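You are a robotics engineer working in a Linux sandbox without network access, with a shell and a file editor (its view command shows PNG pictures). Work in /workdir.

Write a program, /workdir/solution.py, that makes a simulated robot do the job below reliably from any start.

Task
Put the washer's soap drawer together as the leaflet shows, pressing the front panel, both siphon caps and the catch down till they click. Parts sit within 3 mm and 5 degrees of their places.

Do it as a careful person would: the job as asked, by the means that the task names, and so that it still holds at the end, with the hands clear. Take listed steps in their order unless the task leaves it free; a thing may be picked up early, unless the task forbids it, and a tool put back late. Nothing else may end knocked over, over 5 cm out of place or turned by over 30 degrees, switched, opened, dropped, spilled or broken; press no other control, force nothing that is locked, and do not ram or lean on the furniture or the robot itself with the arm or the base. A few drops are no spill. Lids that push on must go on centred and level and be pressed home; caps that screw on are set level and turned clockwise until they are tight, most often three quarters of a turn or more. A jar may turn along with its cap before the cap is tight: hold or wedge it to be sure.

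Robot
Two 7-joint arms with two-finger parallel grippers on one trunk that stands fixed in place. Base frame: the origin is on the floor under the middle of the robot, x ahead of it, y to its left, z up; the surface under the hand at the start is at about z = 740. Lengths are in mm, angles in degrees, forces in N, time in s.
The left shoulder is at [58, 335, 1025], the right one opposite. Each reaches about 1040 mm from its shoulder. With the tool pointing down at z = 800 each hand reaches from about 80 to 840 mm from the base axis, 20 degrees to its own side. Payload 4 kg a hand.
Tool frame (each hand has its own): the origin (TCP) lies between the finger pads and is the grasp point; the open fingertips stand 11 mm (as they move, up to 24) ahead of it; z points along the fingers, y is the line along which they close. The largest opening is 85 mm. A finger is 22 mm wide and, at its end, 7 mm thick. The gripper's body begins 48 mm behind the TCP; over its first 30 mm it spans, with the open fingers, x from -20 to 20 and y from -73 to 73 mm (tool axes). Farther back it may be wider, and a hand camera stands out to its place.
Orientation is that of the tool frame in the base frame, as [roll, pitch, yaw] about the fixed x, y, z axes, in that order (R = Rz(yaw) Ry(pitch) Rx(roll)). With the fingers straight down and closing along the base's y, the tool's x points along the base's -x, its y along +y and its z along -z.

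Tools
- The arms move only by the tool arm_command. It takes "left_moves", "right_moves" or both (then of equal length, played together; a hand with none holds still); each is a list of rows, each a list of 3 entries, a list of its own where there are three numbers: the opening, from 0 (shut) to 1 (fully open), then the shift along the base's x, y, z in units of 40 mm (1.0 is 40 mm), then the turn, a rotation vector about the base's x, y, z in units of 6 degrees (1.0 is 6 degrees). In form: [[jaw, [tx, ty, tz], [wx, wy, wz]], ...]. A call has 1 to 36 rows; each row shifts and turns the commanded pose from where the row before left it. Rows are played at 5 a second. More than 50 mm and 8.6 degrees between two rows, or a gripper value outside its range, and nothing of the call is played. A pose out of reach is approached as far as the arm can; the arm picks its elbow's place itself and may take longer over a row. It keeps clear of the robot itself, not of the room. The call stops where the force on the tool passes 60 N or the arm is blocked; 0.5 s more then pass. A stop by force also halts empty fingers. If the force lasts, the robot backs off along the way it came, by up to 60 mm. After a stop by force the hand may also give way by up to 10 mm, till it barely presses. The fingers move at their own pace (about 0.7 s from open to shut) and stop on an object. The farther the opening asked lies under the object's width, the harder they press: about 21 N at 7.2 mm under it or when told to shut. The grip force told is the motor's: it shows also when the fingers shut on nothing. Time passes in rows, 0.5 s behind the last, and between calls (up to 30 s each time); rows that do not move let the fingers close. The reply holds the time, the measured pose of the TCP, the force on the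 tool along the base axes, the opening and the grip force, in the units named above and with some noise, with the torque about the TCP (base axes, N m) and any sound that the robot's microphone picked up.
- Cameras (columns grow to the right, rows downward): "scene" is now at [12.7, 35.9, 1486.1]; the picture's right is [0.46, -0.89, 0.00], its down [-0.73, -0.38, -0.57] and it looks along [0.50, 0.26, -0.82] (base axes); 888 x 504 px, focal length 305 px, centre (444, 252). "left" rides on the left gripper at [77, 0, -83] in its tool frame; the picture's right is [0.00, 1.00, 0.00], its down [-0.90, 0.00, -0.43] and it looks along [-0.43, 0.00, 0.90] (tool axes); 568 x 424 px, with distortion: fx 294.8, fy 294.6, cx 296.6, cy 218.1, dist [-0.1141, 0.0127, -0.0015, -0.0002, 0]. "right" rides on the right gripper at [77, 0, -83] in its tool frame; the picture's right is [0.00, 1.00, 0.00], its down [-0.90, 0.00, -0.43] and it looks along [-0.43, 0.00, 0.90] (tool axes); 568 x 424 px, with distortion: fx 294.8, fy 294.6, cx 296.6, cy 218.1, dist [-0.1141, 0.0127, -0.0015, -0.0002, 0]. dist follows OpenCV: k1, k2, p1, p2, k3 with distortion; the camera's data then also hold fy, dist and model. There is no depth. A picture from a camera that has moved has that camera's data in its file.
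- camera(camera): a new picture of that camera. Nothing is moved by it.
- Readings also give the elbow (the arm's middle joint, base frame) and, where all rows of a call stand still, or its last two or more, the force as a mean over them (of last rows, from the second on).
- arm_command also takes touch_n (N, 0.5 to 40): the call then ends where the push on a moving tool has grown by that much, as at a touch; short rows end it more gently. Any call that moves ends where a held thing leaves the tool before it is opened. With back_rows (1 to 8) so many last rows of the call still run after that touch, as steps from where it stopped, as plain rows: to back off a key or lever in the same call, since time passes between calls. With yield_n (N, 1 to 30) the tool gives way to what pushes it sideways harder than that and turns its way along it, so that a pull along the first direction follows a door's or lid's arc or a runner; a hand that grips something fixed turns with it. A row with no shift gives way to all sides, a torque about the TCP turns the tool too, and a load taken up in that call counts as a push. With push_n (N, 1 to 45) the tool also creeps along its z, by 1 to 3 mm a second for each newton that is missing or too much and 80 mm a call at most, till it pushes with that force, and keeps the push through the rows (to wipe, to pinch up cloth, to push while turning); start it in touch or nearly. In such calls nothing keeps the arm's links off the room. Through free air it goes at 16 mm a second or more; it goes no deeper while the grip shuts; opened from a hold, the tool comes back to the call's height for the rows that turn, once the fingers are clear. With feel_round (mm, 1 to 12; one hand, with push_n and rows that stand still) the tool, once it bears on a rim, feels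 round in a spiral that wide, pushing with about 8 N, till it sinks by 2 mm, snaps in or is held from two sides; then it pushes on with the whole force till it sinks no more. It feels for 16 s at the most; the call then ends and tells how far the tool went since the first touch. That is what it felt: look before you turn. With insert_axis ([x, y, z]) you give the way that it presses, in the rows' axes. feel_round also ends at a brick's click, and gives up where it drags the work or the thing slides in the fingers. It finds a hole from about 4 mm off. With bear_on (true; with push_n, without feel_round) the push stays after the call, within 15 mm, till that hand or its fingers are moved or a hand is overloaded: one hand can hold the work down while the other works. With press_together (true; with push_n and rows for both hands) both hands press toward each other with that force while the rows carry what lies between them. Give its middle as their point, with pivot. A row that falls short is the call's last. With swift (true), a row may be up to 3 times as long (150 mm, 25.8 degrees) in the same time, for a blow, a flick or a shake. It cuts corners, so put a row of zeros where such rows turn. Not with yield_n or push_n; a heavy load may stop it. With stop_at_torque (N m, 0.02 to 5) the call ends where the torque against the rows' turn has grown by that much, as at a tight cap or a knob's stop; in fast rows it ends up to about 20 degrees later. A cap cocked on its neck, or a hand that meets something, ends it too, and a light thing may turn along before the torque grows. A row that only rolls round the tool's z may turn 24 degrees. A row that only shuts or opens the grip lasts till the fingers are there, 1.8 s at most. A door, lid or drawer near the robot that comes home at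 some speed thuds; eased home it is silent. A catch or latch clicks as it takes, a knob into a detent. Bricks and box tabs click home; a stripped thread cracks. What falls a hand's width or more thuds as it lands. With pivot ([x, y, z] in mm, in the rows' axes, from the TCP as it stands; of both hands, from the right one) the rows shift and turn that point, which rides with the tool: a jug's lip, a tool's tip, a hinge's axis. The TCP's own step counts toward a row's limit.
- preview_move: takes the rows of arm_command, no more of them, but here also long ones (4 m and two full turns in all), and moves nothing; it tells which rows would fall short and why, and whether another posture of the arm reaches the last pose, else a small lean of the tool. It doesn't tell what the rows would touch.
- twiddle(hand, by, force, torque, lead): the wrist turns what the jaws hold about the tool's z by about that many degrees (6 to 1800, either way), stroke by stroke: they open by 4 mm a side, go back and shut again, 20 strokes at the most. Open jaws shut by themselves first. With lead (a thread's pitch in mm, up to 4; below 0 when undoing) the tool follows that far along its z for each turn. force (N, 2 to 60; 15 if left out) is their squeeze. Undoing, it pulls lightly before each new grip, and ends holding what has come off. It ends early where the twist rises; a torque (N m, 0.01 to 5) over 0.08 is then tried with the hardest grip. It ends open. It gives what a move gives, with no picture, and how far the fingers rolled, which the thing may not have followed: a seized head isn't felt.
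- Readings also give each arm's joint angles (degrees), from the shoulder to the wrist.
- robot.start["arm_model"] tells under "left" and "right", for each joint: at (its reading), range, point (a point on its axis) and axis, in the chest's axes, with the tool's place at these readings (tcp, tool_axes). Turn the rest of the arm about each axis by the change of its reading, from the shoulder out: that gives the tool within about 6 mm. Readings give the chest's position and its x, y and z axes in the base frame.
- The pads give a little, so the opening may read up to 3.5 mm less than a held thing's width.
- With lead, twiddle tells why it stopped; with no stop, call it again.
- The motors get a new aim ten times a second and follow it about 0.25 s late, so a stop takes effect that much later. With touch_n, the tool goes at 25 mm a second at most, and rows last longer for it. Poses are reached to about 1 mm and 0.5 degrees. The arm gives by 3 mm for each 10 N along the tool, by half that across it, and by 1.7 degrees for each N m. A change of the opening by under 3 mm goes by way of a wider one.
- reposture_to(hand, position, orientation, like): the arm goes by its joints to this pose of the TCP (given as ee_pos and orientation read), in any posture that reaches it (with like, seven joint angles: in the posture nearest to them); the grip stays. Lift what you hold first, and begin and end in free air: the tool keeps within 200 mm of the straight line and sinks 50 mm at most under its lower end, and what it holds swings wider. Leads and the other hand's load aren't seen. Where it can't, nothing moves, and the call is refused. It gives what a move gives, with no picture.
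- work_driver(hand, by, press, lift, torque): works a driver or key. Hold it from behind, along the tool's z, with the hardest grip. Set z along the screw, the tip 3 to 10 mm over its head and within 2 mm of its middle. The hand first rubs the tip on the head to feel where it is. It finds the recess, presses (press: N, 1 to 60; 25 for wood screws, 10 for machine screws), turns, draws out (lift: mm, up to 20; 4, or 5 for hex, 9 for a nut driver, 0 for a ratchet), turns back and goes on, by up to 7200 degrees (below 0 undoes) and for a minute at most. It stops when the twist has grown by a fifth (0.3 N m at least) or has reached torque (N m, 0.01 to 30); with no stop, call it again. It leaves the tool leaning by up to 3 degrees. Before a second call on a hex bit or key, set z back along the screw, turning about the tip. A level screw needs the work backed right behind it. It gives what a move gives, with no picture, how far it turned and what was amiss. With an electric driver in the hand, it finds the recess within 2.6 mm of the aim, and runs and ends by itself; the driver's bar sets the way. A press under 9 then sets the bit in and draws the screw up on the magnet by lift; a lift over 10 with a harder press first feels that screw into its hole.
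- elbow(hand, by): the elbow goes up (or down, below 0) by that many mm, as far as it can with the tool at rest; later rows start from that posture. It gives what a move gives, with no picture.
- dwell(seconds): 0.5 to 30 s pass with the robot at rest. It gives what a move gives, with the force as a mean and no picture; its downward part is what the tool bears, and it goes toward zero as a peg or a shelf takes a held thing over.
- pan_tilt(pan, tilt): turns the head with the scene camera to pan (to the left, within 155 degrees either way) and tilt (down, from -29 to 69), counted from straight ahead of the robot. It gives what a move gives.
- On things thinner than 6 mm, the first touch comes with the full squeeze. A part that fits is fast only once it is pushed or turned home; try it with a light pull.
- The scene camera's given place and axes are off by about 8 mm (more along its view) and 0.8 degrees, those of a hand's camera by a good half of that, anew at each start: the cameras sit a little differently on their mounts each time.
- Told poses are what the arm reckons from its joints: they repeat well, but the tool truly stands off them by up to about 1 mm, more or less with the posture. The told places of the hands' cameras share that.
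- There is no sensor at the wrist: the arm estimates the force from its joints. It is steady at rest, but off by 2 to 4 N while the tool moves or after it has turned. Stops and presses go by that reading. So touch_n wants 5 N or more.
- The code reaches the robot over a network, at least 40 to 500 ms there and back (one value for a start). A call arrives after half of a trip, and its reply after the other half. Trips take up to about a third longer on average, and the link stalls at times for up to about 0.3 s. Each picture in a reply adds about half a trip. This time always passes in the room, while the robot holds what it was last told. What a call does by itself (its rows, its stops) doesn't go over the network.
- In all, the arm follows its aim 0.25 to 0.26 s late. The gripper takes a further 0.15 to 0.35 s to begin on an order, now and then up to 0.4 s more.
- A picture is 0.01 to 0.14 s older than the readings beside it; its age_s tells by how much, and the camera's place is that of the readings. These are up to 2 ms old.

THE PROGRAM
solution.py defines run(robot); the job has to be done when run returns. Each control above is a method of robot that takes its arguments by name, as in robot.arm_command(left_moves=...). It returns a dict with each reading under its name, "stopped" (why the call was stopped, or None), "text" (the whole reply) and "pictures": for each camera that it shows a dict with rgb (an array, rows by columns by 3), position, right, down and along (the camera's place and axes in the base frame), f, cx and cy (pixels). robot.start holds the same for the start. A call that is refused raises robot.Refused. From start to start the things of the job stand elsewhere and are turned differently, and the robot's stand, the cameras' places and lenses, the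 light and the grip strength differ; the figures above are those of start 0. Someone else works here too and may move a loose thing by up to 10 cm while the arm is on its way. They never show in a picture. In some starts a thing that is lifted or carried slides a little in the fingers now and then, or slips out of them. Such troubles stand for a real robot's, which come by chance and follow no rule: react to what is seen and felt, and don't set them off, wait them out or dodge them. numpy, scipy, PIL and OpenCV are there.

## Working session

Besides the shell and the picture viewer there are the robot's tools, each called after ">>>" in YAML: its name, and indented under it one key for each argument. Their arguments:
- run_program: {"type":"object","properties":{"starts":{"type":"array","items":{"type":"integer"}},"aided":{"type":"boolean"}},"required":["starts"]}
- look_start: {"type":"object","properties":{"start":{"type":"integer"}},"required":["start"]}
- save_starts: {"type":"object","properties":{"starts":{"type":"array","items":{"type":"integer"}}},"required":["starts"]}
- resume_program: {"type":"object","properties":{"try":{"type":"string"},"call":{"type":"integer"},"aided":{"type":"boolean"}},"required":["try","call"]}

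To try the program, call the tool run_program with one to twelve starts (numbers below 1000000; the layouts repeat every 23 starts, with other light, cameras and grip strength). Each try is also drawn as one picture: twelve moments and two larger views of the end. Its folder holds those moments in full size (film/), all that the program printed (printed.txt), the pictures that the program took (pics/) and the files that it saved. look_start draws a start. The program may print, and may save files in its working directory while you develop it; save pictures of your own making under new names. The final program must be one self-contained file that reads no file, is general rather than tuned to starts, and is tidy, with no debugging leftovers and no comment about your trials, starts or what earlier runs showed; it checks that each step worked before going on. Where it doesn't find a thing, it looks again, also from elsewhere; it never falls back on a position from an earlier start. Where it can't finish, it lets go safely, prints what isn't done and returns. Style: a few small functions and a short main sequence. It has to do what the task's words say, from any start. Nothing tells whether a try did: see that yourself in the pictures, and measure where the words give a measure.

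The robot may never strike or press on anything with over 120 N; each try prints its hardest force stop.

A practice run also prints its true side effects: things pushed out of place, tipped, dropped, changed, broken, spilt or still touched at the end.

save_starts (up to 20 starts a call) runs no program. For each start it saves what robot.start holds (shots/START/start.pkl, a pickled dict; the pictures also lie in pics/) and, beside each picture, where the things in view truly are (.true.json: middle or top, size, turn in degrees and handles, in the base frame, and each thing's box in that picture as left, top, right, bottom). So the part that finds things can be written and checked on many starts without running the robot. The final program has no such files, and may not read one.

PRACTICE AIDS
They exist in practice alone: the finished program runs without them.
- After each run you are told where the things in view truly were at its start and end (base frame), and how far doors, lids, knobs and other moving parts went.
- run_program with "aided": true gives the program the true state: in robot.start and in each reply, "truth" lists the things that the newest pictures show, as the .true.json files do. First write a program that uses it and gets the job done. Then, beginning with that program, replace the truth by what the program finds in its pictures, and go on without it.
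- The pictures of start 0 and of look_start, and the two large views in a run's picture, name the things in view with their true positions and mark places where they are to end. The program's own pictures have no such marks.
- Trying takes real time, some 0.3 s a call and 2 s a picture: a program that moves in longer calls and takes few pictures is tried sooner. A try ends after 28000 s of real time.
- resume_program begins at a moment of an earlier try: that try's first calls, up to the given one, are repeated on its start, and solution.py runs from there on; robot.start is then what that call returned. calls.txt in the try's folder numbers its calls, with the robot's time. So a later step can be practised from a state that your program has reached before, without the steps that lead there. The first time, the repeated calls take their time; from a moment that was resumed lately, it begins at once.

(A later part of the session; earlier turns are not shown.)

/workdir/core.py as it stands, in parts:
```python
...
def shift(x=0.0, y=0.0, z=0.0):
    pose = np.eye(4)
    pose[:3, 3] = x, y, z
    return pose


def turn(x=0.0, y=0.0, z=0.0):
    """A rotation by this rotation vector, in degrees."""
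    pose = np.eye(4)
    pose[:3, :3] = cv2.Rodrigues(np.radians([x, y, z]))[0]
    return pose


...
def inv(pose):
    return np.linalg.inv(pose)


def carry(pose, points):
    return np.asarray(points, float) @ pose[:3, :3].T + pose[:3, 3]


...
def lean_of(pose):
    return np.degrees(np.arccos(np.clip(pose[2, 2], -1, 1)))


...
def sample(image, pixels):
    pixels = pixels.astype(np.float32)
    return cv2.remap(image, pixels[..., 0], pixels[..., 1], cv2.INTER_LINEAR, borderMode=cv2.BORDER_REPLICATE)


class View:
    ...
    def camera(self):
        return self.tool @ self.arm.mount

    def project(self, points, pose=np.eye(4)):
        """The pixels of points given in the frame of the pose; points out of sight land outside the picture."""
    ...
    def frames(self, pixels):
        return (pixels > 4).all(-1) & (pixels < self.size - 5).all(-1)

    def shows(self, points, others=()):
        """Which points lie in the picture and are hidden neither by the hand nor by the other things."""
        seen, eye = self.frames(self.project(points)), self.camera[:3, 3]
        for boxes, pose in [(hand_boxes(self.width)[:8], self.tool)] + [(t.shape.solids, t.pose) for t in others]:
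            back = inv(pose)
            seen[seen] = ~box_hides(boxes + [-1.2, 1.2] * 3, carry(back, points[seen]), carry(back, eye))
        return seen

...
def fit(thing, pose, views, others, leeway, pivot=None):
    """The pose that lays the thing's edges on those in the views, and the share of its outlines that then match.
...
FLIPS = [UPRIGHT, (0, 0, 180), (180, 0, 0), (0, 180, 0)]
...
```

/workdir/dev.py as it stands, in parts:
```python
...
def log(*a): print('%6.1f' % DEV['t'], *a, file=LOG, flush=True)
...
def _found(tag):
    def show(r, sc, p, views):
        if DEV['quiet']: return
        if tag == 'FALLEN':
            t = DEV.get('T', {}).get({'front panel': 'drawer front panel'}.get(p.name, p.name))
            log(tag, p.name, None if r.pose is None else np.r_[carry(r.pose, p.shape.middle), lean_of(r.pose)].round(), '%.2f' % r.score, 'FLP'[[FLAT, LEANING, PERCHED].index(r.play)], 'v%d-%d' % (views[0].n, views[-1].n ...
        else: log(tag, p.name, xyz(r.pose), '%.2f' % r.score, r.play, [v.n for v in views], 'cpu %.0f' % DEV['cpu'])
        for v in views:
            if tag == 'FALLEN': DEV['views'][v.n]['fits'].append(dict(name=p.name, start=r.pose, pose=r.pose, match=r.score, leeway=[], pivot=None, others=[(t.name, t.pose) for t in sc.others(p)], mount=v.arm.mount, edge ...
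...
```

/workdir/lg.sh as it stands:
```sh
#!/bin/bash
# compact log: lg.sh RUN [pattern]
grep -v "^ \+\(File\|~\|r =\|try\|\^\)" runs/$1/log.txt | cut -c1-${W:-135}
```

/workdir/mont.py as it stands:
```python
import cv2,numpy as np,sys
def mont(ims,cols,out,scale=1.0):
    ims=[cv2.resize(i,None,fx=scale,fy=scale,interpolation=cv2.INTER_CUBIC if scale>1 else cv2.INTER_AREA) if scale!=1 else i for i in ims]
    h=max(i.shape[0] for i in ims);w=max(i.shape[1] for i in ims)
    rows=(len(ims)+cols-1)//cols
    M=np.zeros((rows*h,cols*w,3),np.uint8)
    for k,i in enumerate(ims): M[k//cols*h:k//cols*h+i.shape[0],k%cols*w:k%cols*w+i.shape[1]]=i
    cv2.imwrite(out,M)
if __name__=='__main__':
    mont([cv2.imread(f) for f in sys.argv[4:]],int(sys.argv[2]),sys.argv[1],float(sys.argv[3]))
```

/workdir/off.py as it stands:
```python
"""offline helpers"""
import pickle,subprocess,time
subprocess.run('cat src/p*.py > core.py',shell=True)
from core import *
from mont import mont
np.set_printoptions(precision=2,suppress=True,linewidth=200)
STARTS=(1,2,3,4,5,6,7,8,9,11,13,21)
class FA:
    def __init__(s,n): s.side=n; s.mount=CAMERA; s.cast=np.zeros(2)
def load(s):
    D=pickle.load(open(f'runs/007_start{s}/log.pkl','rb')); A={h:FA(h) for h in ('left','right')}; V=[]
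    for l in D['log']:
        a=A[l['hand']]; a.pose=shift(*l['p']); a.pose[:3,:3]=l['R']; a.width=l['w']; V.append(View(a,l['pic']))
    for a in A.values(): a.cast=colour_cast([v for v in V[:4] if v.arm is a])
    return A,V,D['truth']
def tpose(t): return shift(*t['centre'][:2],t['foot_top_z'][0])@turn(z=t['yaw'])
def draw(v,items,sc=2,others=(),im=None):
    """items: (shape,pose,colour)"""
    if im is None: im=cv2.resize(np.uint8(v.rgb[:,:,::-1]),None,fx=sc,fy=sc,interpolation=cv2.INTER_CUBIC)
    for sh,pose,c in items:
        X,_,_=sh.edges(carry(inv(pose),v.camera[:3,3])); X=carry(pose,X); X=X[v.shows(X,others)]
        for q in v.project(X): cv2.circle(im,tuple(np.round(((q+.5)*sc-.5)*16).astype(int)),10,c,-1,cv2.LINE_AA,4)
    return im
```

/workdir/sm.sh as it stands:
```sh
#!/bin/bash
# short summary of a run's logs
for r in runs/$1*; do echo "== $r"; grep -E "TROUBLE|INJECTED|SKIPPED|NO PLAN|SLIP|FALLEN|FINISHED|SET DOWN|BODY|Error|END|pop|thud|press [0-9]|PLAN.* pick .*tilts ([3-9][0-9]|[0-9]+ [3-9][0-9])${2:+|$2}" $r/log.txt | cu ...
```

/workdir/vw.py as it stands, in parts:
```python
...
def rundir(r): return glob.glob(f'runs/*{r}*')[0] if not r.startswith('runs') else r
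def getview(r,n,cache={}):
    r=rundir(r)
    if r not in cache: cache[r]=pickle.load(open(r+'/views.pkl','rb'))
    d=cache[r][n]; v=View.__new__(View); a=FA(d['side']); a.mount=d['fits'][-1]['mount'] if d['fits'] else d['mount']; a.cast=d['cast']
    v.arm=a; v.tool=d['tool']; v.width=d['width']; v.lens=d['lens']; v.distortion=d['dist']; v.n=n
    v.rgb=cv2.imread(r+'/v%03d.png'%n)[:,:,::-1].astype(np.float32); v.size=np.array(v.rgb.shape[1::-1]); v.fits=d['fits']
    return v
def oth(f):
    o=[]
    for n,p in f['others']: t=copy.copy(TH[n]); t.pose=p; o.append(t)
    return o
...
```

View /workdir/v/a.png

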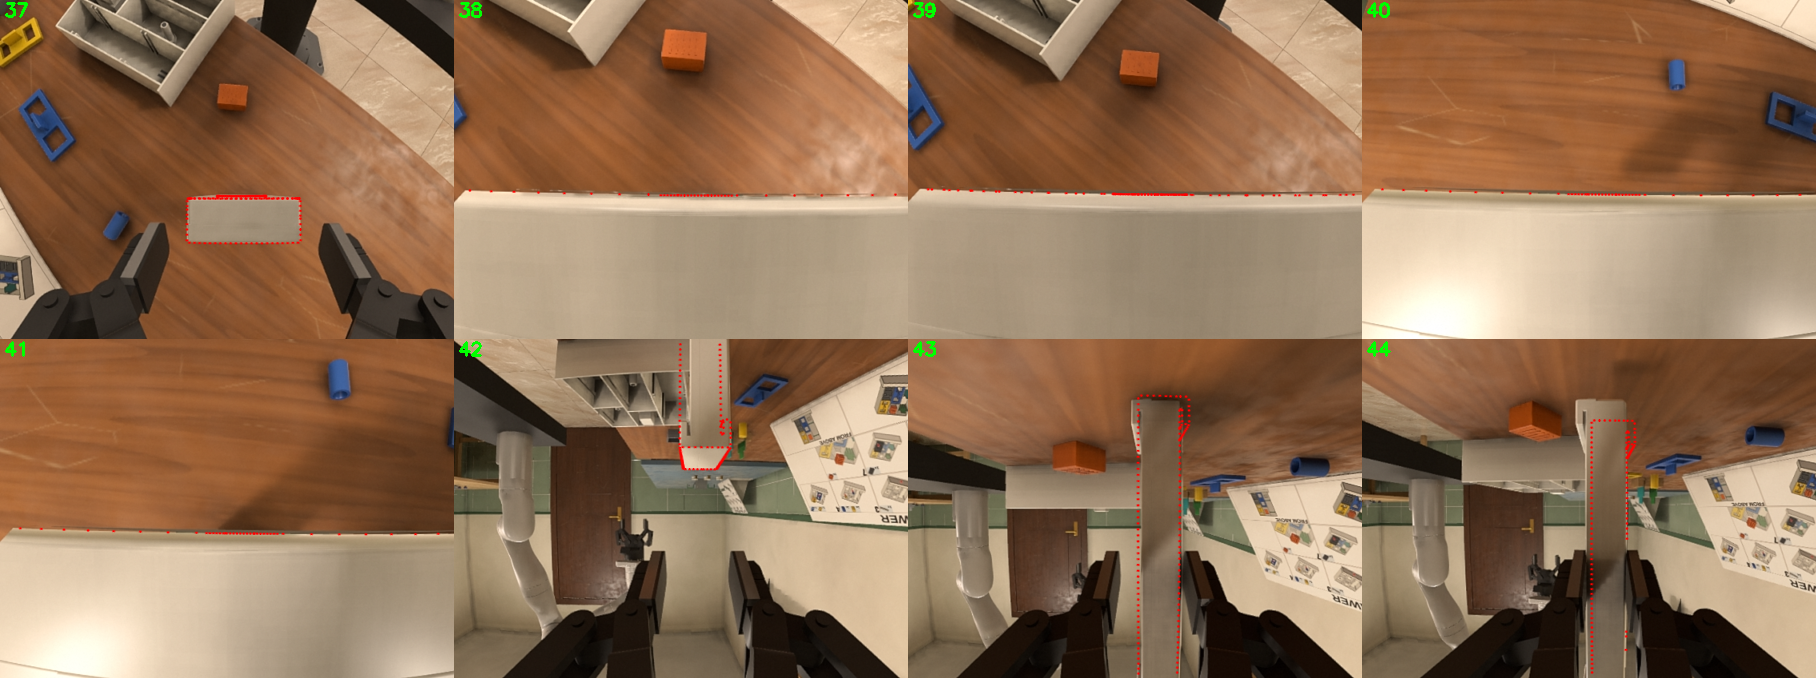

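```bash
cd /workdir
cat dry2.py | head -40; python3 - <<'E'
import json,glob
t=json.load(open(glob.glob('/workdir/shots/0/pics/*left*.true.json')[0]))
print(type(t), (t if isinstance(t,list) else list(t.items()))[:2])
E
cat > t20.py <<'E'
from off import *
ims=[]
for s in STARTS:
    A,V,T=load(s)
    T=T if isinstance(T,dict) else {t['name']:t for t in T}
    t=T.get('drawer front panel')
    if t is None: continue
    pose=tpose(t)
    xs,zs=np.meshgrid(np.arange(-105,105,.5),np.arange(70,-4,-.5))
    P=np.stack([xs,0*xs-12.9,zs],-1)
    def q(v):
        e=carry(inv(pose),v.camera[:3,3]); px=v.project(P,pose)
        return -e[1]/np.linalg.norm(e)**2*v.frames(px).mean()**4
    v=max(V,key=q); im=np.uint8(sample(v.rgb,v.project(P,pose)))[:,:,::-1].copy(); cv2.putText(im,str(s),(2,14),0,.5,(0,255,0),1); ims.append(im)
mont(ims,4,'v/a.png')
E
python3 t20.py
```

```text
"""dry run of fallen parts: dry2.py part_index rest_x,rest_y n"""
from dry import *
def fallen(k,rest,seed):
    rng=np.random.default_rng(seed); sc=scene_of(seed%23); sc.edge=380; part=sc.parts[k]
    if any(p.pose is None for p in sc.parts): sc.parts=[p for p in sc.parts if p.pose is not None or p is part]
    if part.pose is None: part.pose=shift(560,-200,TABLE)
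    for p in sc.parts[:sc.parts.index(part)]: p.seated=True
    sc.place(sc.body,sc.body.pose); pts=sc.clutter(part); a,b=part.pose[:2,3],sc.seat(part)[:2,3]
    while True:
        x,y=a+(b-a)*rng.uniform(0,.9)+rng.normal(0,40,2); pose=part.resting(x,y,turn(z=rng.uniform(0,360))@turn(*rest))
        if x>400 and has_room(part,pose,pts,1) and np.abs(carry(inv(sc.body.pose),[x,y,0])[:2]/[84,100]).max()>1: break
    part.pose=pose
    for a in sc.arms: a.pose=a.rest
    sc.views=[V()]
    return sc,part
if __name__=='__main__':
  k=int(sys.argv[1]); rest=tuple(map(int,sys.argv[2].split(',')))+(0,); ok=0; N=int(sys.argv[3])
  for seed in range(N):
    sc,part=fallen(k,rest,seed); OUT.clear(); t0=time.time(); at=np.r_[carry(part.pose,part.shape.middle)[:2],yaw_of(part.pose)].round()
    try:
        for _ in range(14):
            if part.seated: break
            if not sc.views: survey(sc,False)
            advance(sc,part)
    except (Trouble,SystemError) as e: OUT.append('TROUBLE '+str(e)[:30])
    ok+=part.seated
    if not part.seated or len(sys.argv)>4: print(seed,at,' '.join(OUT),round(time.time()-t0,1))
  print(part.name,rest,ok,'of',N)
<class 'dict'> [('time_s', 0.0), ('things', [{'name': 'soap drawer body', 'centre': [590.0, 91.0, 771.0], 'size': [184.0, 200.0, 62.0], 'yaw': -82.0, 'tilt': 0, 'foot_top_z': [740.0, 802.0], 'box': [44, 115, 242, 300]}, {'name': 'blue grille', 'centre': [578.0, 496.0, 753.0], 'size': [51.0, 117.0, 26.0], 'yaw': 147.0, 'tilt': 0, 'foot_top_z': [740.0, 766.0], 'box': [426, 156, 511, 232]}, {'name': 'yellow grille', 'centre': [602.0, -108.0, 753.0], 'size': [51.0, 93.0, 26.0], 'yaw': 173.0, 'tilt': 0, 'foot_top_z': [740.0, 766.0], 'box': [3, 196, 69, 236]}, {'name': 'tablet sieve', 'centre': [459.0, -129.0, 762.0], 'size': [51.0, 96.0,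 44.0], 'yaw': 157.0, 'tilt': 0, 'foot_top_z': [740.0, 784.0], 'box': [-19, 89, 25, 152]}, {'name': 'liquid gate', 'centre': [688.0, -98.0, 781.0], 'size': [51.0, 4.0, 70.0], 'yaw': -59.0, 'tilt': 0, 'foot_top_z': [746.0, 816.0], 'box': [22, 258, 71, 303]}, {'name': 'powder comb', 'centre': [722.0, -77.0, 781.0], 'size': [51.0, 4.0, 70.0], 'yaw': -59.0, 'tilt': 0, 'foot_top_z': [746.0, 816.0], 'box': [43, 277, 91, 323]}, {'name': 'blue siphon cap', 'centre': [639.0, 253.0, 758.0], 'size': [21.0, 21.0, 36.0], 'yaw': -55.0, 'tilt': 0, 'foot_top_z': [740.0, 776.0], 'box': [278, 231, 295, 258]}, {'name': 'yellow siphon cap', 'centre': [782.0, 30.0, 758.0], 'size': [21.0, 21.0, 36.0], 'yaw': -157.0, 'tilt': 0, 'foot_top_z': [740.0, 776.0]}, {'name': 'release catch', 'centre': [502.0, 239.0, 751.0], 'size': [30.0, 40.0, 22.0], 'yaw': -86.0, 'tilt': 0, 'foot_top_z': [740.0, 762.0], 'box': [255, 117, 286, 158]}, {'name': 'drawer front panel', 'centre': [644.0, 320.0, 773.0], 'size': [200.0, 26.0, 66.0], 'yaw': -174.0, 'tilt': 0, 'foot_top_z': [740.0, 806.0], 'box': [320, 169, 356, 329]}, {'name': 'small pine holder', 'centre': [705.0, -88.0, 753.0], 'size': [80.0, 60.0, 26.0], 'yaw': 31.0, 'tilt': 0, 'foot_top_z': [740.0, 766.0], 'box': [31, 247, 103, 312]}])]
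```

View /workdir/v/a.png

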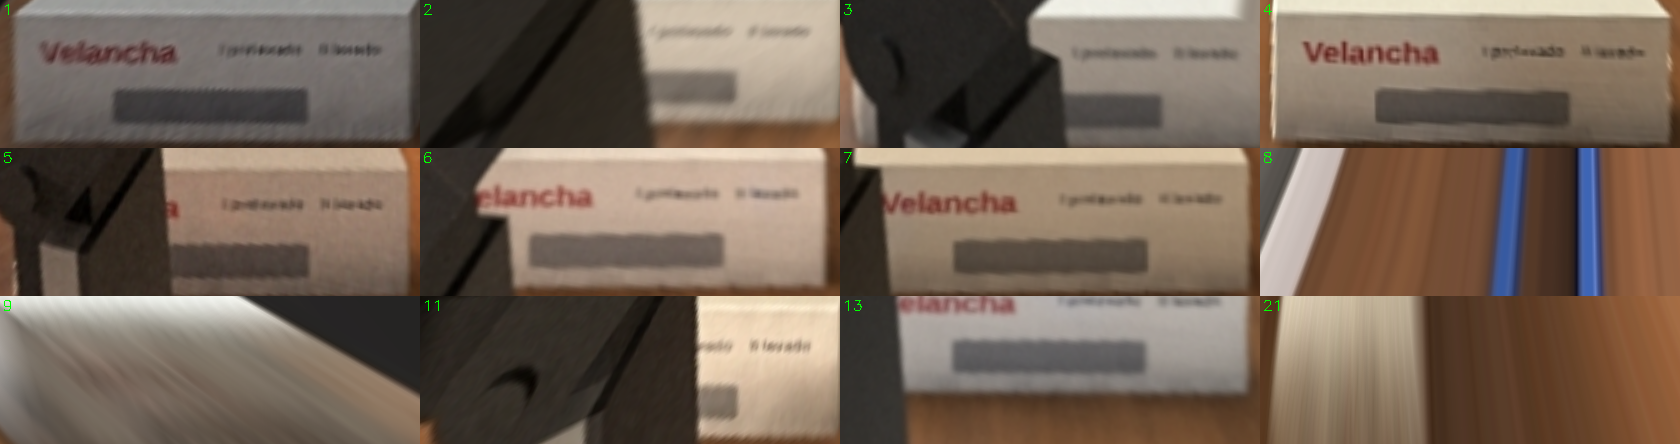

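```bash
cd /workdir && cat > t21.py <<'E'
from vw import *
MK={'panel':([(x,-12.9,z) for x in range(-40,41,20) for z in (14,20)],[(x,-12.9,z) for x,z in ((-70,17),(70,17),(-30,32),(0,32),(30,32))],(0,-1,0)),
 'cap':([(r*np.cos(a),r*np.sin(a),0) for r in (0,2.5) for a in np.arange(6)*np.pi/3],[(8.3*np.cos(a),8.3*np.sin(a),0) for a in np.arange(12)*np.pi/6],(0,0,-1)),
 'catch':([(x,y,0) for x in (-6,0,6) for y in (-10,0,10)],[(x,y,0) for x in (-13.2,13.2) for y in (-12,0,12)]+[(x,y,0) for x in (-8,0,8) for y in (-18.2,18.2)],(0,0,-1))}
def con(part,pose,v,others):
    d,p,n=(np.array(k,float) for k in MK[part.name.split()[-1]])
    e=carry(inv(pose),v.camera[:3,3])-d[0]; c=e@n/np.linalg.norm(e)
    pts=carry(pose,np.vstack([d,p]))
    if c<0.15 or not v.shows(pts,others).all(): return None
    L=np.log(sample(v.rgb,v.project(pts)[None])[0].mean(1)+4)
    return '%.2f(c%.1f)'%(np.median(L[len(d):])-np.median(L[:len(d)]),c)
if __name__=='__main__':
  for r in sys.argv[1:]:
    D=pickle.load(open(rundir(r)+'/views.pkl','rb')); groups={}
    for n,d in enumerate(D):
        for f in d['fits']:
            if 'edge' in f and f['pose'] is not None and f['name'].split()[-1] in MK and f['match']>.3: groups.setdefault((f['name'],f['match']),[]).append((n,f))
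    for (name,m),g in groups.items():
        if len(g)!=3: continue
        f=g[0][1]; part=TH[name]; V=[getview(r,n) for n,_ in g]; M=shift(*part.shape.middle)
        print(r[-2:],name[:8],g[0][0],'%.2f'%m,'lean %.0f'%lean_of(f['pose']),*[[c for v in V if (c:=con(part,f['pose']@M@turn(*fl)@inv(M),v,oth(f)))] for fl in (FLIPS if 'panel' in name else FLIPS[::2])])
E
python3 t21.py 023_start11 023_start22
```

```text
11 front pa 17 0.88 lean 90 ['-0.02(c1.0)', '-0.02(c1.0)', '-0.03(c1.0)'] [] [] ['0.40(c1.0)', '0.44(c1.0)', '0.44(c1.0)']
11 front pa 34 0.89 lean 90 [] [] [] []
11 yellow s 58 0.91 lean 90 [] []
11 blue sip 84 0.93 lean 90 ['0.03(c0.2)'] []
11 blue sip 98 0.32 lean 93 [] ['0.58(c0.2)']
11 blue sip 112 0.36 lean 90 ['0.40(c0.4)'] []
11 blue sip 115 0.39 lean 90 ['0.84(c0.2)'] []
11 blue sip 127 0.32 lean 90 [] ['1.08(c0.2)']
11 blue sip 130 0.34 lean 90 ['1.16(c0.2)'] []
11 blue sip 133 0.33 lean 90 [] ['1.01(c0.2)']
22 front pa 17 0.75 lean 69 [] ['-0.00(c0.9)', '0.00(c0.9)', '-0.02(c0.9)'] ['0.01(c1.0)', '0.01(c0.9)', '0.03(c0.9)'] []
22 front pa 26 0.75 lean 69 [] ['0.00(c0.9)', '-0.00(c0.9)', '-0.02(c0.9)'] ['0.00(c0.9)', '0.01(c0.9)', '0.03(c0.9)'] []
22 front pa 37 0.75 lean 69 [] ['0.00(c0.9)', '0.01(c0.9)', '-0.02(c0.9)'] ['0.01(c1.0)', '0.01(c0.9)', '0.02(c0.9)'] []
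22 front pa 48 0.77 lean 69 [] ['0.01(c0.9)', '0.01(c0.9)', '-0.03(c0.9)'] ['0.02(c1.0)', '0.02(c0.9)', '0.03(c0.9)'] []
22 front pa 59 0.77 lean 69 [] ['-0.01(c0.9)', '0.00(c0.9)', '-0.02(c0.9)'] ['0.01(c0.9)', '0.00(c0.9)', '0.00(c0.9)'] []
22 yellow s 69 0.98 lean 0 [] ['-0.00(c0.9)', '0.03(c0.9)', '0.00(c0.9)']
22 blue sip 85 0.67 lean 74 [] ['-0.04(c0.2)', '-0.00(c0.5)']
22 blue sip 94 0.79 lean 112 ['-0.04(c0.3)', '0.08(c0.6)'] []
22 blue sip 105 0.80 lean 70 [] ['0.02(c0.2)', '0.03(c0.5)']
22 blue sip 119 0.85 lean 90 ['0.11(c0.2)'] []
22 blue sip 132 0.97 lean 90 [] ['0.11(c0.2)']
```

```bash
cd /workdir && python3 vw.py 023_start22 1.0 3 - 17r 18 19r
```

```text
(no output)
```

View /workdir/v/a.png

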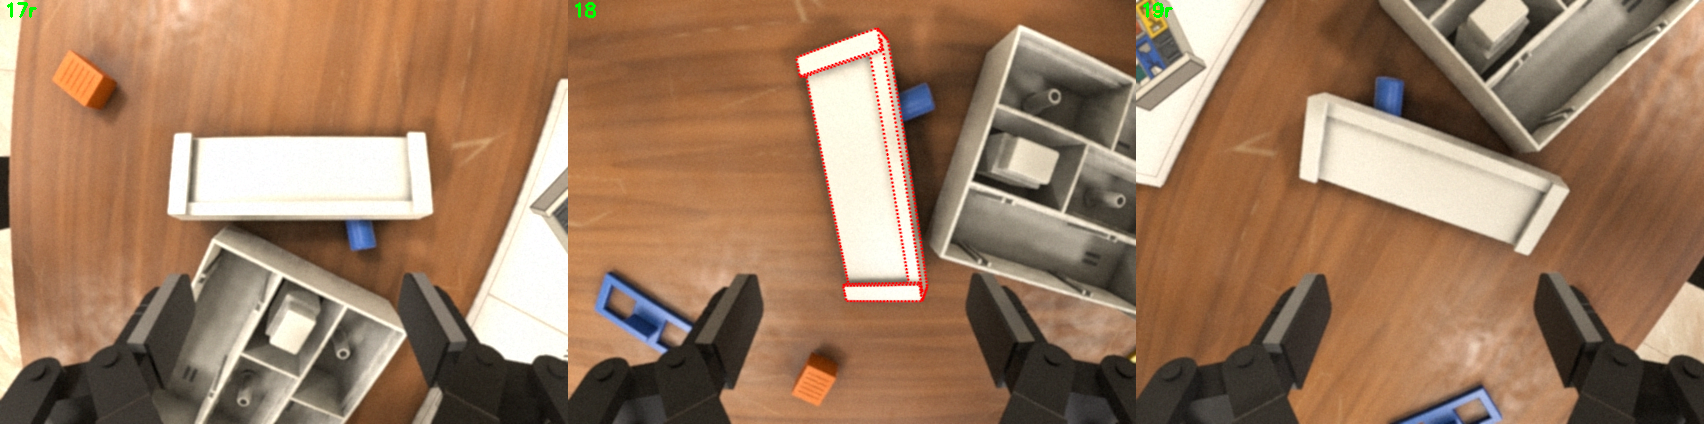

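```bash
cd /workdir && cat > t22.py <<'E'
from t21 import *
MK['panel']=([(x,2.6,54.5) for x in range(-70,71,20)],[(x,7.8,61) for x in range(-70,71,20)]+[(x,2.6,40) for x in range(-70,71,20)],(0,1,0))
for r,ns in (('023_start22',(17,26,37,48)),):
  for n in ns:
    V=[getview(r,k) for k in range(n,n+3)]; f=[f for f in V[0].fits if 'edge' in f][-1]; part=TH[f['name']]; M=shift(*part.shape.middle)
    for fl in FLIPS:
        p,m=fit(part,f['pose']@M@turn(*fl)@inv(M),V,oth(f),[6,6,3,5,5,5])
        print(n,fl,'%.2f'%m,[c for v in V if (c:=con(part,p,v,oth(f)))])
E
python3 t22.py
```

```text
17 (0, 0, 0) 0.85 ['0.03(c0.9)', '0.04(c0.9)', '0.08(c0.9)']
17 (0, 0, 180) 0.56 []
17 (180, 0, 0) 0.66 []
17 (0, 180, 0) 0.49 ['-0.00(c0.9)', '-0.00(c0.9)', '-0.01(c0.9)']
26 (0, 0, 0) 0.84 ['0.03(c0.9)', '0.07(c0.9)', '0.08(c0.9)']
26 (0, 0, 180) 0.57 []
26 (180, 0, 0) 0.58 []
26 (0, 180, 0) 0.43 ['-0.00(c0.9)', '0.00(c0.9)', '0.01(c0.9)']
37 (0, 0, 0) 0.86 ['0.04(c0.9)', '0.05(c0.9)', '0.09(c0.9)']
37 (0, 0, 180) 0.57 []
37 (180, 0, 0) 0.63 []
37 (0, 180, 0) 0.42 ['-0.00(c0.9)', '0.00(c0.9)', '0.02(c0.9)']
48 (0, 0, 0) 0.88 ['0.06(c0.9)', '0.05(c0.9)', '0.10(c0.9)']
48 (0, 0, 180) 0.56 []
48 (180, 0, 0) 0.66 []
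48 (0, 180, 0) 0.47 ['-0.01(c0.9)', '0.00(c0.9)', '0.02(c0.9)']
```

```bash
cd /workdir && ./sm.sh 023_start11 "PLAN.*pick|down" | awk '$1>700 && $1<1600' | grep -v FALLEN | cut -c1-110; grep -c "pressed.*False" runs/02[12]*/log.txt | grep -v ":0"; grep -h "pressed" runs/02[12]*/log.txt | wc -l
```

```text
 708.6 PLAN blue siphon cap pick left w21 cost 95 tilts 34 56 [608.7 278.6 740.   52.4   0. ] cpu 3
 732.5 INJECTED blue siphon cap 0.26
 737.8    > left the held thing left the tool | heard: thud F [ 3.7  1.3 -2.5]
 737.8 SLIP left [682.2 203.2 873. ] from [728.5 159.  830.7] to [594.8 289.5 869. ] w 33.6
 737.8 TROUBLE in set_down the blue siphon cap slipped out of the fingers
 825.2 TROUBLE in survey no camera gets there
 940.8 PLAN blue siphon cap pick left w21 cost 177 tilts 2 2 [662.7 223.5 750.3  29.4  90. ] cpu 5
 959.5 TROUBLE in pick_up the fingers met something at the blue siphon cap
1082.1 PLAN blue siphon cap pick left w21 cost 178 tilts 2 2 [ 654.2  258.3  750.4 -178.4   90. ] cpu 3
1099.1 TROUBLE in pick_up the fingers met something at the blue siphon cap
1215.3 SKIPPED blue siphon cap
1215.3 PLAN yellow grille pick right w6 cost 0 tilts 0 0 seat cpu 0
1235.9 TROUBLE in pick_up the yellow grille is not where it was
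1257.6 PLAN yellow grille pick right w6 cost 0 tilts 0 0 seat cpu 0
1304.0   down 0.8 F [-1.4  0.5  0. ] w 6.0
1307.8 PLAN blue grille pick right w6 cost 12 tilts 8 8 seat cpu 0
1322.4 SLIP right [713.2 -40.7 811.7] from [713.7 -40.4 785.4] to [713.7 -40.4 811.6] w 0.0
1322.4 TROUBLE in pick_up the blue grille slipped out of the fingers
1380.2 PLAN blue grille pick right w6 cost 12 tilts 8 8 seat cpu 0
1414.7   down 8.4 F [-0.4 -0.1  0.4] w 6.0
1426.1   down 8.1 F [-1.3 -1.  -0.2] w 6.0
1436.9   down 7.7 F [-0.6 -0.8  0.9] w 6.0
1449.7   down 7.6 F [ 1.1 -0.1  0.8] w 6.0
1462.6   down 7.8 F [0.2 0.  0.8] w 6.0
1473.6   down 8.3 F [-1.6  0.1 -0.5] w 6.0
1490.5 SET DOWN [ 620.5 -184.2  740.  -165.2    0. ]
1490.5 TROUBLE in insert the blue grille does not go in
1566.6 PLAN blue grille pick right w6 cost 1 tilts 0 0 seat cpu 0
runs/022_start88/log.txt:2
35
```

```bash
cd /workdir && W=120 ./lg.sh 023_start11 | awk '$1>1380 && $1<1416' | grep -v "  >" | cut -c1-100| head -24; grep -B6 "pressed.*False" runs/022_start88/log.txt | cut -c1-120
```

```text
1380.2 FALLEN blue grille [715. -40. 753.   0.] 0.98 F v174-176 cpu 8 ('true', array([714., -39., 75
1380.2 PLAN blue grille pick right w6 cost 12 tilts 8 8 seat cpu 0
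1390.6    fit blue grille v [177] [-0.   0.   0.1 -0.2  0.3  0.2] 0.91
1396.4    fit blue grille v [178] [ 0.   0.   0.  -0.2 -0.  -0.2] 0.90
1400.8    fit blue grille v [179] [ 0.1 -0.3 -0.4  0.4  0.  -0.8] 0.88
1400.8    fit blue grille v [179] [ 0.  -0.3 -0.   0.1  0.  -0.2] 0.88
1400.8    fit blue grille v [179] [ 0.  -0.4 -0.   0.2  0.  -0.3] 0.86
1400.8   held 6.0 [ 0.3 -0.2 -0.   0.2  0.6  0.8]
1400.8 PLAN blue grille held right w2 cost 5 tilts 8 8 seat cpu 0
1404.6    fit blue grille v [180] [ 0.   0.  -0.4  0.  -0.1 -0.2] 0.90
1404.6    fit blue grille v [180] [-0.  -0.2 -0.   0.1 -0.  -0.1] 0.90
1404.6    fit blue grille v [180] [-0.   0.1 -0.  -0.   0.   0. ] 0.89
1404.6    fit drawer body v [180] [-0.  -0.  -0.4 -0.2  0.   0.1] 0.74
1407.2    fit blue grille v [181] [-0.  -0.1 -0.5  0.1  0.   0. ] 0.88
1407.2    fit blue grille v [181] [-0.1 -0.2 -0.   0.1 -0.  -0.1] 0.89
1407.2    fit blue grille v [181] [-0. -0. -0. -0. -0.  0.] 0.88
1407.2    fit drawer body v [181] [-0.1 -0.   0.   0.2 -0.1 -0.1] 0.79
1409.2    fit blue grille v [182] [ 0.1 -0.1 -0.4  0.1  0.1  0. ] 0.87
1409.2    fit blue grille v [182] [ 0.  -0.1 -0.   0.   0.  -0. ] 0.87
1409.2    fit blue grille v [182] [ 0.  0. -0. -0.  0.  0.] 0.87
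1409.2    fit drawer body v [182] [-0.1  0.2 -0.  -0.2  2.8 -0.2] 0.86
1411.3    fit blue grille v [183] [ 0.  -0.1 -0.4  0.2  0.  -0.3] 0.88
1411.3    fit blue grille v [183] [-0.  0. -0. -0.  0. -0.] 0.88
1411.3    fit blue grille v [183] [-0.  0. -0.  0.  0. -0.] 0.88
 277.9    fit drawer body v [48] [ 0.1  0.2  0.1  0.1 -0.1 -0.8] 0.97
 282.8    > left stopped in row 6 (left hand): TOUCH |  F [-0.3 -2.1 -0.9]
 282.8   down 2.6 F [-0.3 -2.1 -0.9] w 5.9
 287.6    fit drawer body v [49] [-0.   0.3 -0.1  0.3  0.3 -0.7] 0.98
 292.1    > left stopped in row 11 (left hand): TOUCH |  F [0.6 0.  2.1]
 292.1   press 8 h -0.8 [0.6 0.  2.1] False True
 293.9   pressed yellow grille False
--
 450.2    fit drawer body v [82] [ 0.   0.  -0.  -0.3  0.1  0.8] 0.99
 460.4    > right stopped in row 35 (right hand): TOUCH |  F [-0.4  1.2  0.9]
 460.4   down 4.1 F [-0.4  1.2  0.9] w 26.1
 464.9    fit drawer body v [83] [ 0.   0.1  0.   0.4 -0.1  0.8] 1.00
 475.6   press 8 h -2.7 [-3.4 -1.6  6.4] False False
 477.4    off right [ 0.  -0.3  0.1 -3.6 -1.1  4.9] [721.  64.  65.]
 477.4   pressed liquid gate False
```

```bash
cd /workdir && python3 vw.py 023_start11 1.5 2 80,40,500,380 183 187
```

```text
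(no output)
```

View /workdir/v/a.png

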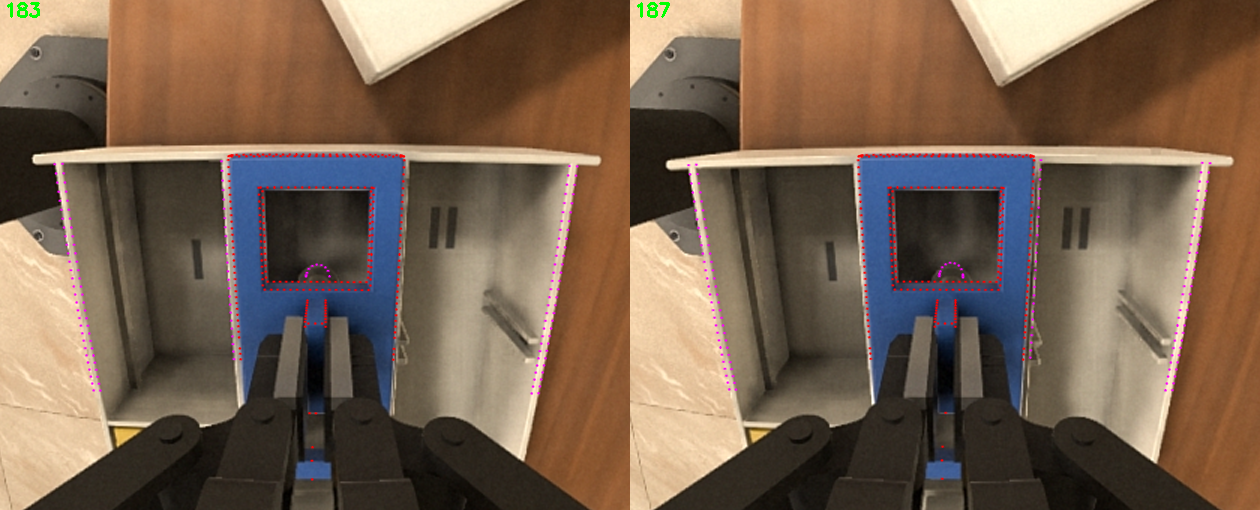

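```bash
cd /workdir && for r in runs/018* runs/021* runs/022*; do echo -n "$r: "; grep -E "PLAN.*pick|  down " $r/log.txt | awk '/PLAN/{printf " %s:", substr($3,1,1) substr($4,1,2)} /down/{printf "%s,", $3}'; echo; done; grep -h "fit drawer body" runs/018*/log.txt runs/02[12]*/log.txt | python3 -c "
import sys,re,numpy as np
A=np.array([[float(x) for x in re.findall(r'\[([^\]]*)\] ([0-9.]+)$',l)[0][0].split()]+[float(l.split()[-1])] for l in sys.stdin])
print(len(A), np.percentile(abs(A),[1,50,90,99,100],axis=0).round(2))"
```

```text
runs/018_start71:  fpa:3.0, ysi: ysi:1.7, bsi:0.9, ygr: ygr:0.4, bgr:0.5, pco:0.1, lga:-0.5, tsi:0.8, rca:0.1,
runs/018_start72:  fpa:1.8, ysi: ysi:1.7, bsi:1.3, ygr:0.6, bgr:0.7, pco:-0.1, lga:-0.2, tsi:0.4, rca:0.4,
runs/018_start76:  fpa:4.9, ysi:1.1, bsi:1.0, ygr:1.0, bgr:0.8, pco:-1.3, lga:-0.6, tsi:1.4, rca:0.6,
runs/018_start77:  fpa:0.6, ysi:1.3, bsi:1.0, ygr:0.6, bgr:0.1, pco:-0.1, lga:-0.0, tsi:0.1, rca:0.7,
runs/021_start83:  fpa:3.6, ysi:1.1, bsi:0.8, ygr:0.6, bgr:0.1, pco:0.7, lga:0.2, tsi:-0.3, rca:0.2,
runs/021_start86:  fpa:2.7, ysi:0.9, bsi:0.5, ygr:
runs/021_start87:  fpa:1.3, ysi:1.5, bsi:0.9, ygr:0.7, bgr:1.0, pco:-0.2, lga:-0.4, tsi:0.7, rca:0.2,
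runs/021_start88:  fpa: fpa:2.9, ysi:1.1, bsi:1.1, ygr:1.1, bgr: bgr:0.6, pco:6.7,6.5,6.9,6.2,6.1,6.4,6.3,7.0,6.2,6.2,6.2,6.0,
runs/021_start89:  fpa:4.2, ysi:1.0, bsi:1.3, ygr:0.9, bgr:0.2, pco:-4.5, lga:0.7, tsi:0.9, rca:0.5,
runs/022_start86:  fpa:2.9, ysi:0.9, bsi:1.3, ygr:0.5, bgr:0.6, pco:-0.3, lga:-0.1, tsi:-0.2, rca:0.0,
runs/022_start88:  fpa: fpa:1.7, ysi:0.8, bsi:0.4, ygr:2.6, bgr:-0.0, pco:-0.9, lga: lga:4.1, tsi: tsi:-0.4, rca:0.7,
runs/022_start90:  fpa: fpa:3.0, ysi:1.5, bsi:1.2, ygr:1.5, bgr:0.9, pco:0.4, lga:0.5, tsi:-0.3, rca:0.7,
runs/022_start91:  fpa:3.8, ysi:1.0, bsi:0.9, ygr:0.3, bgr:0.0, pco:
670 [[0.   0.   0.   0.   0.   0.   0.71]
 [0.1  0.1  0.   0.2  0.2  0.3  0.97]
 [0.2  0.2  0.2  0.7  0.9  0.8  0.99]
 [0.3  0.3  0.8  2.63 4.53 1.3  1.  ]
 [0.5  0.4  4.2  3.7  7.9  1.4  1.  ]]
```

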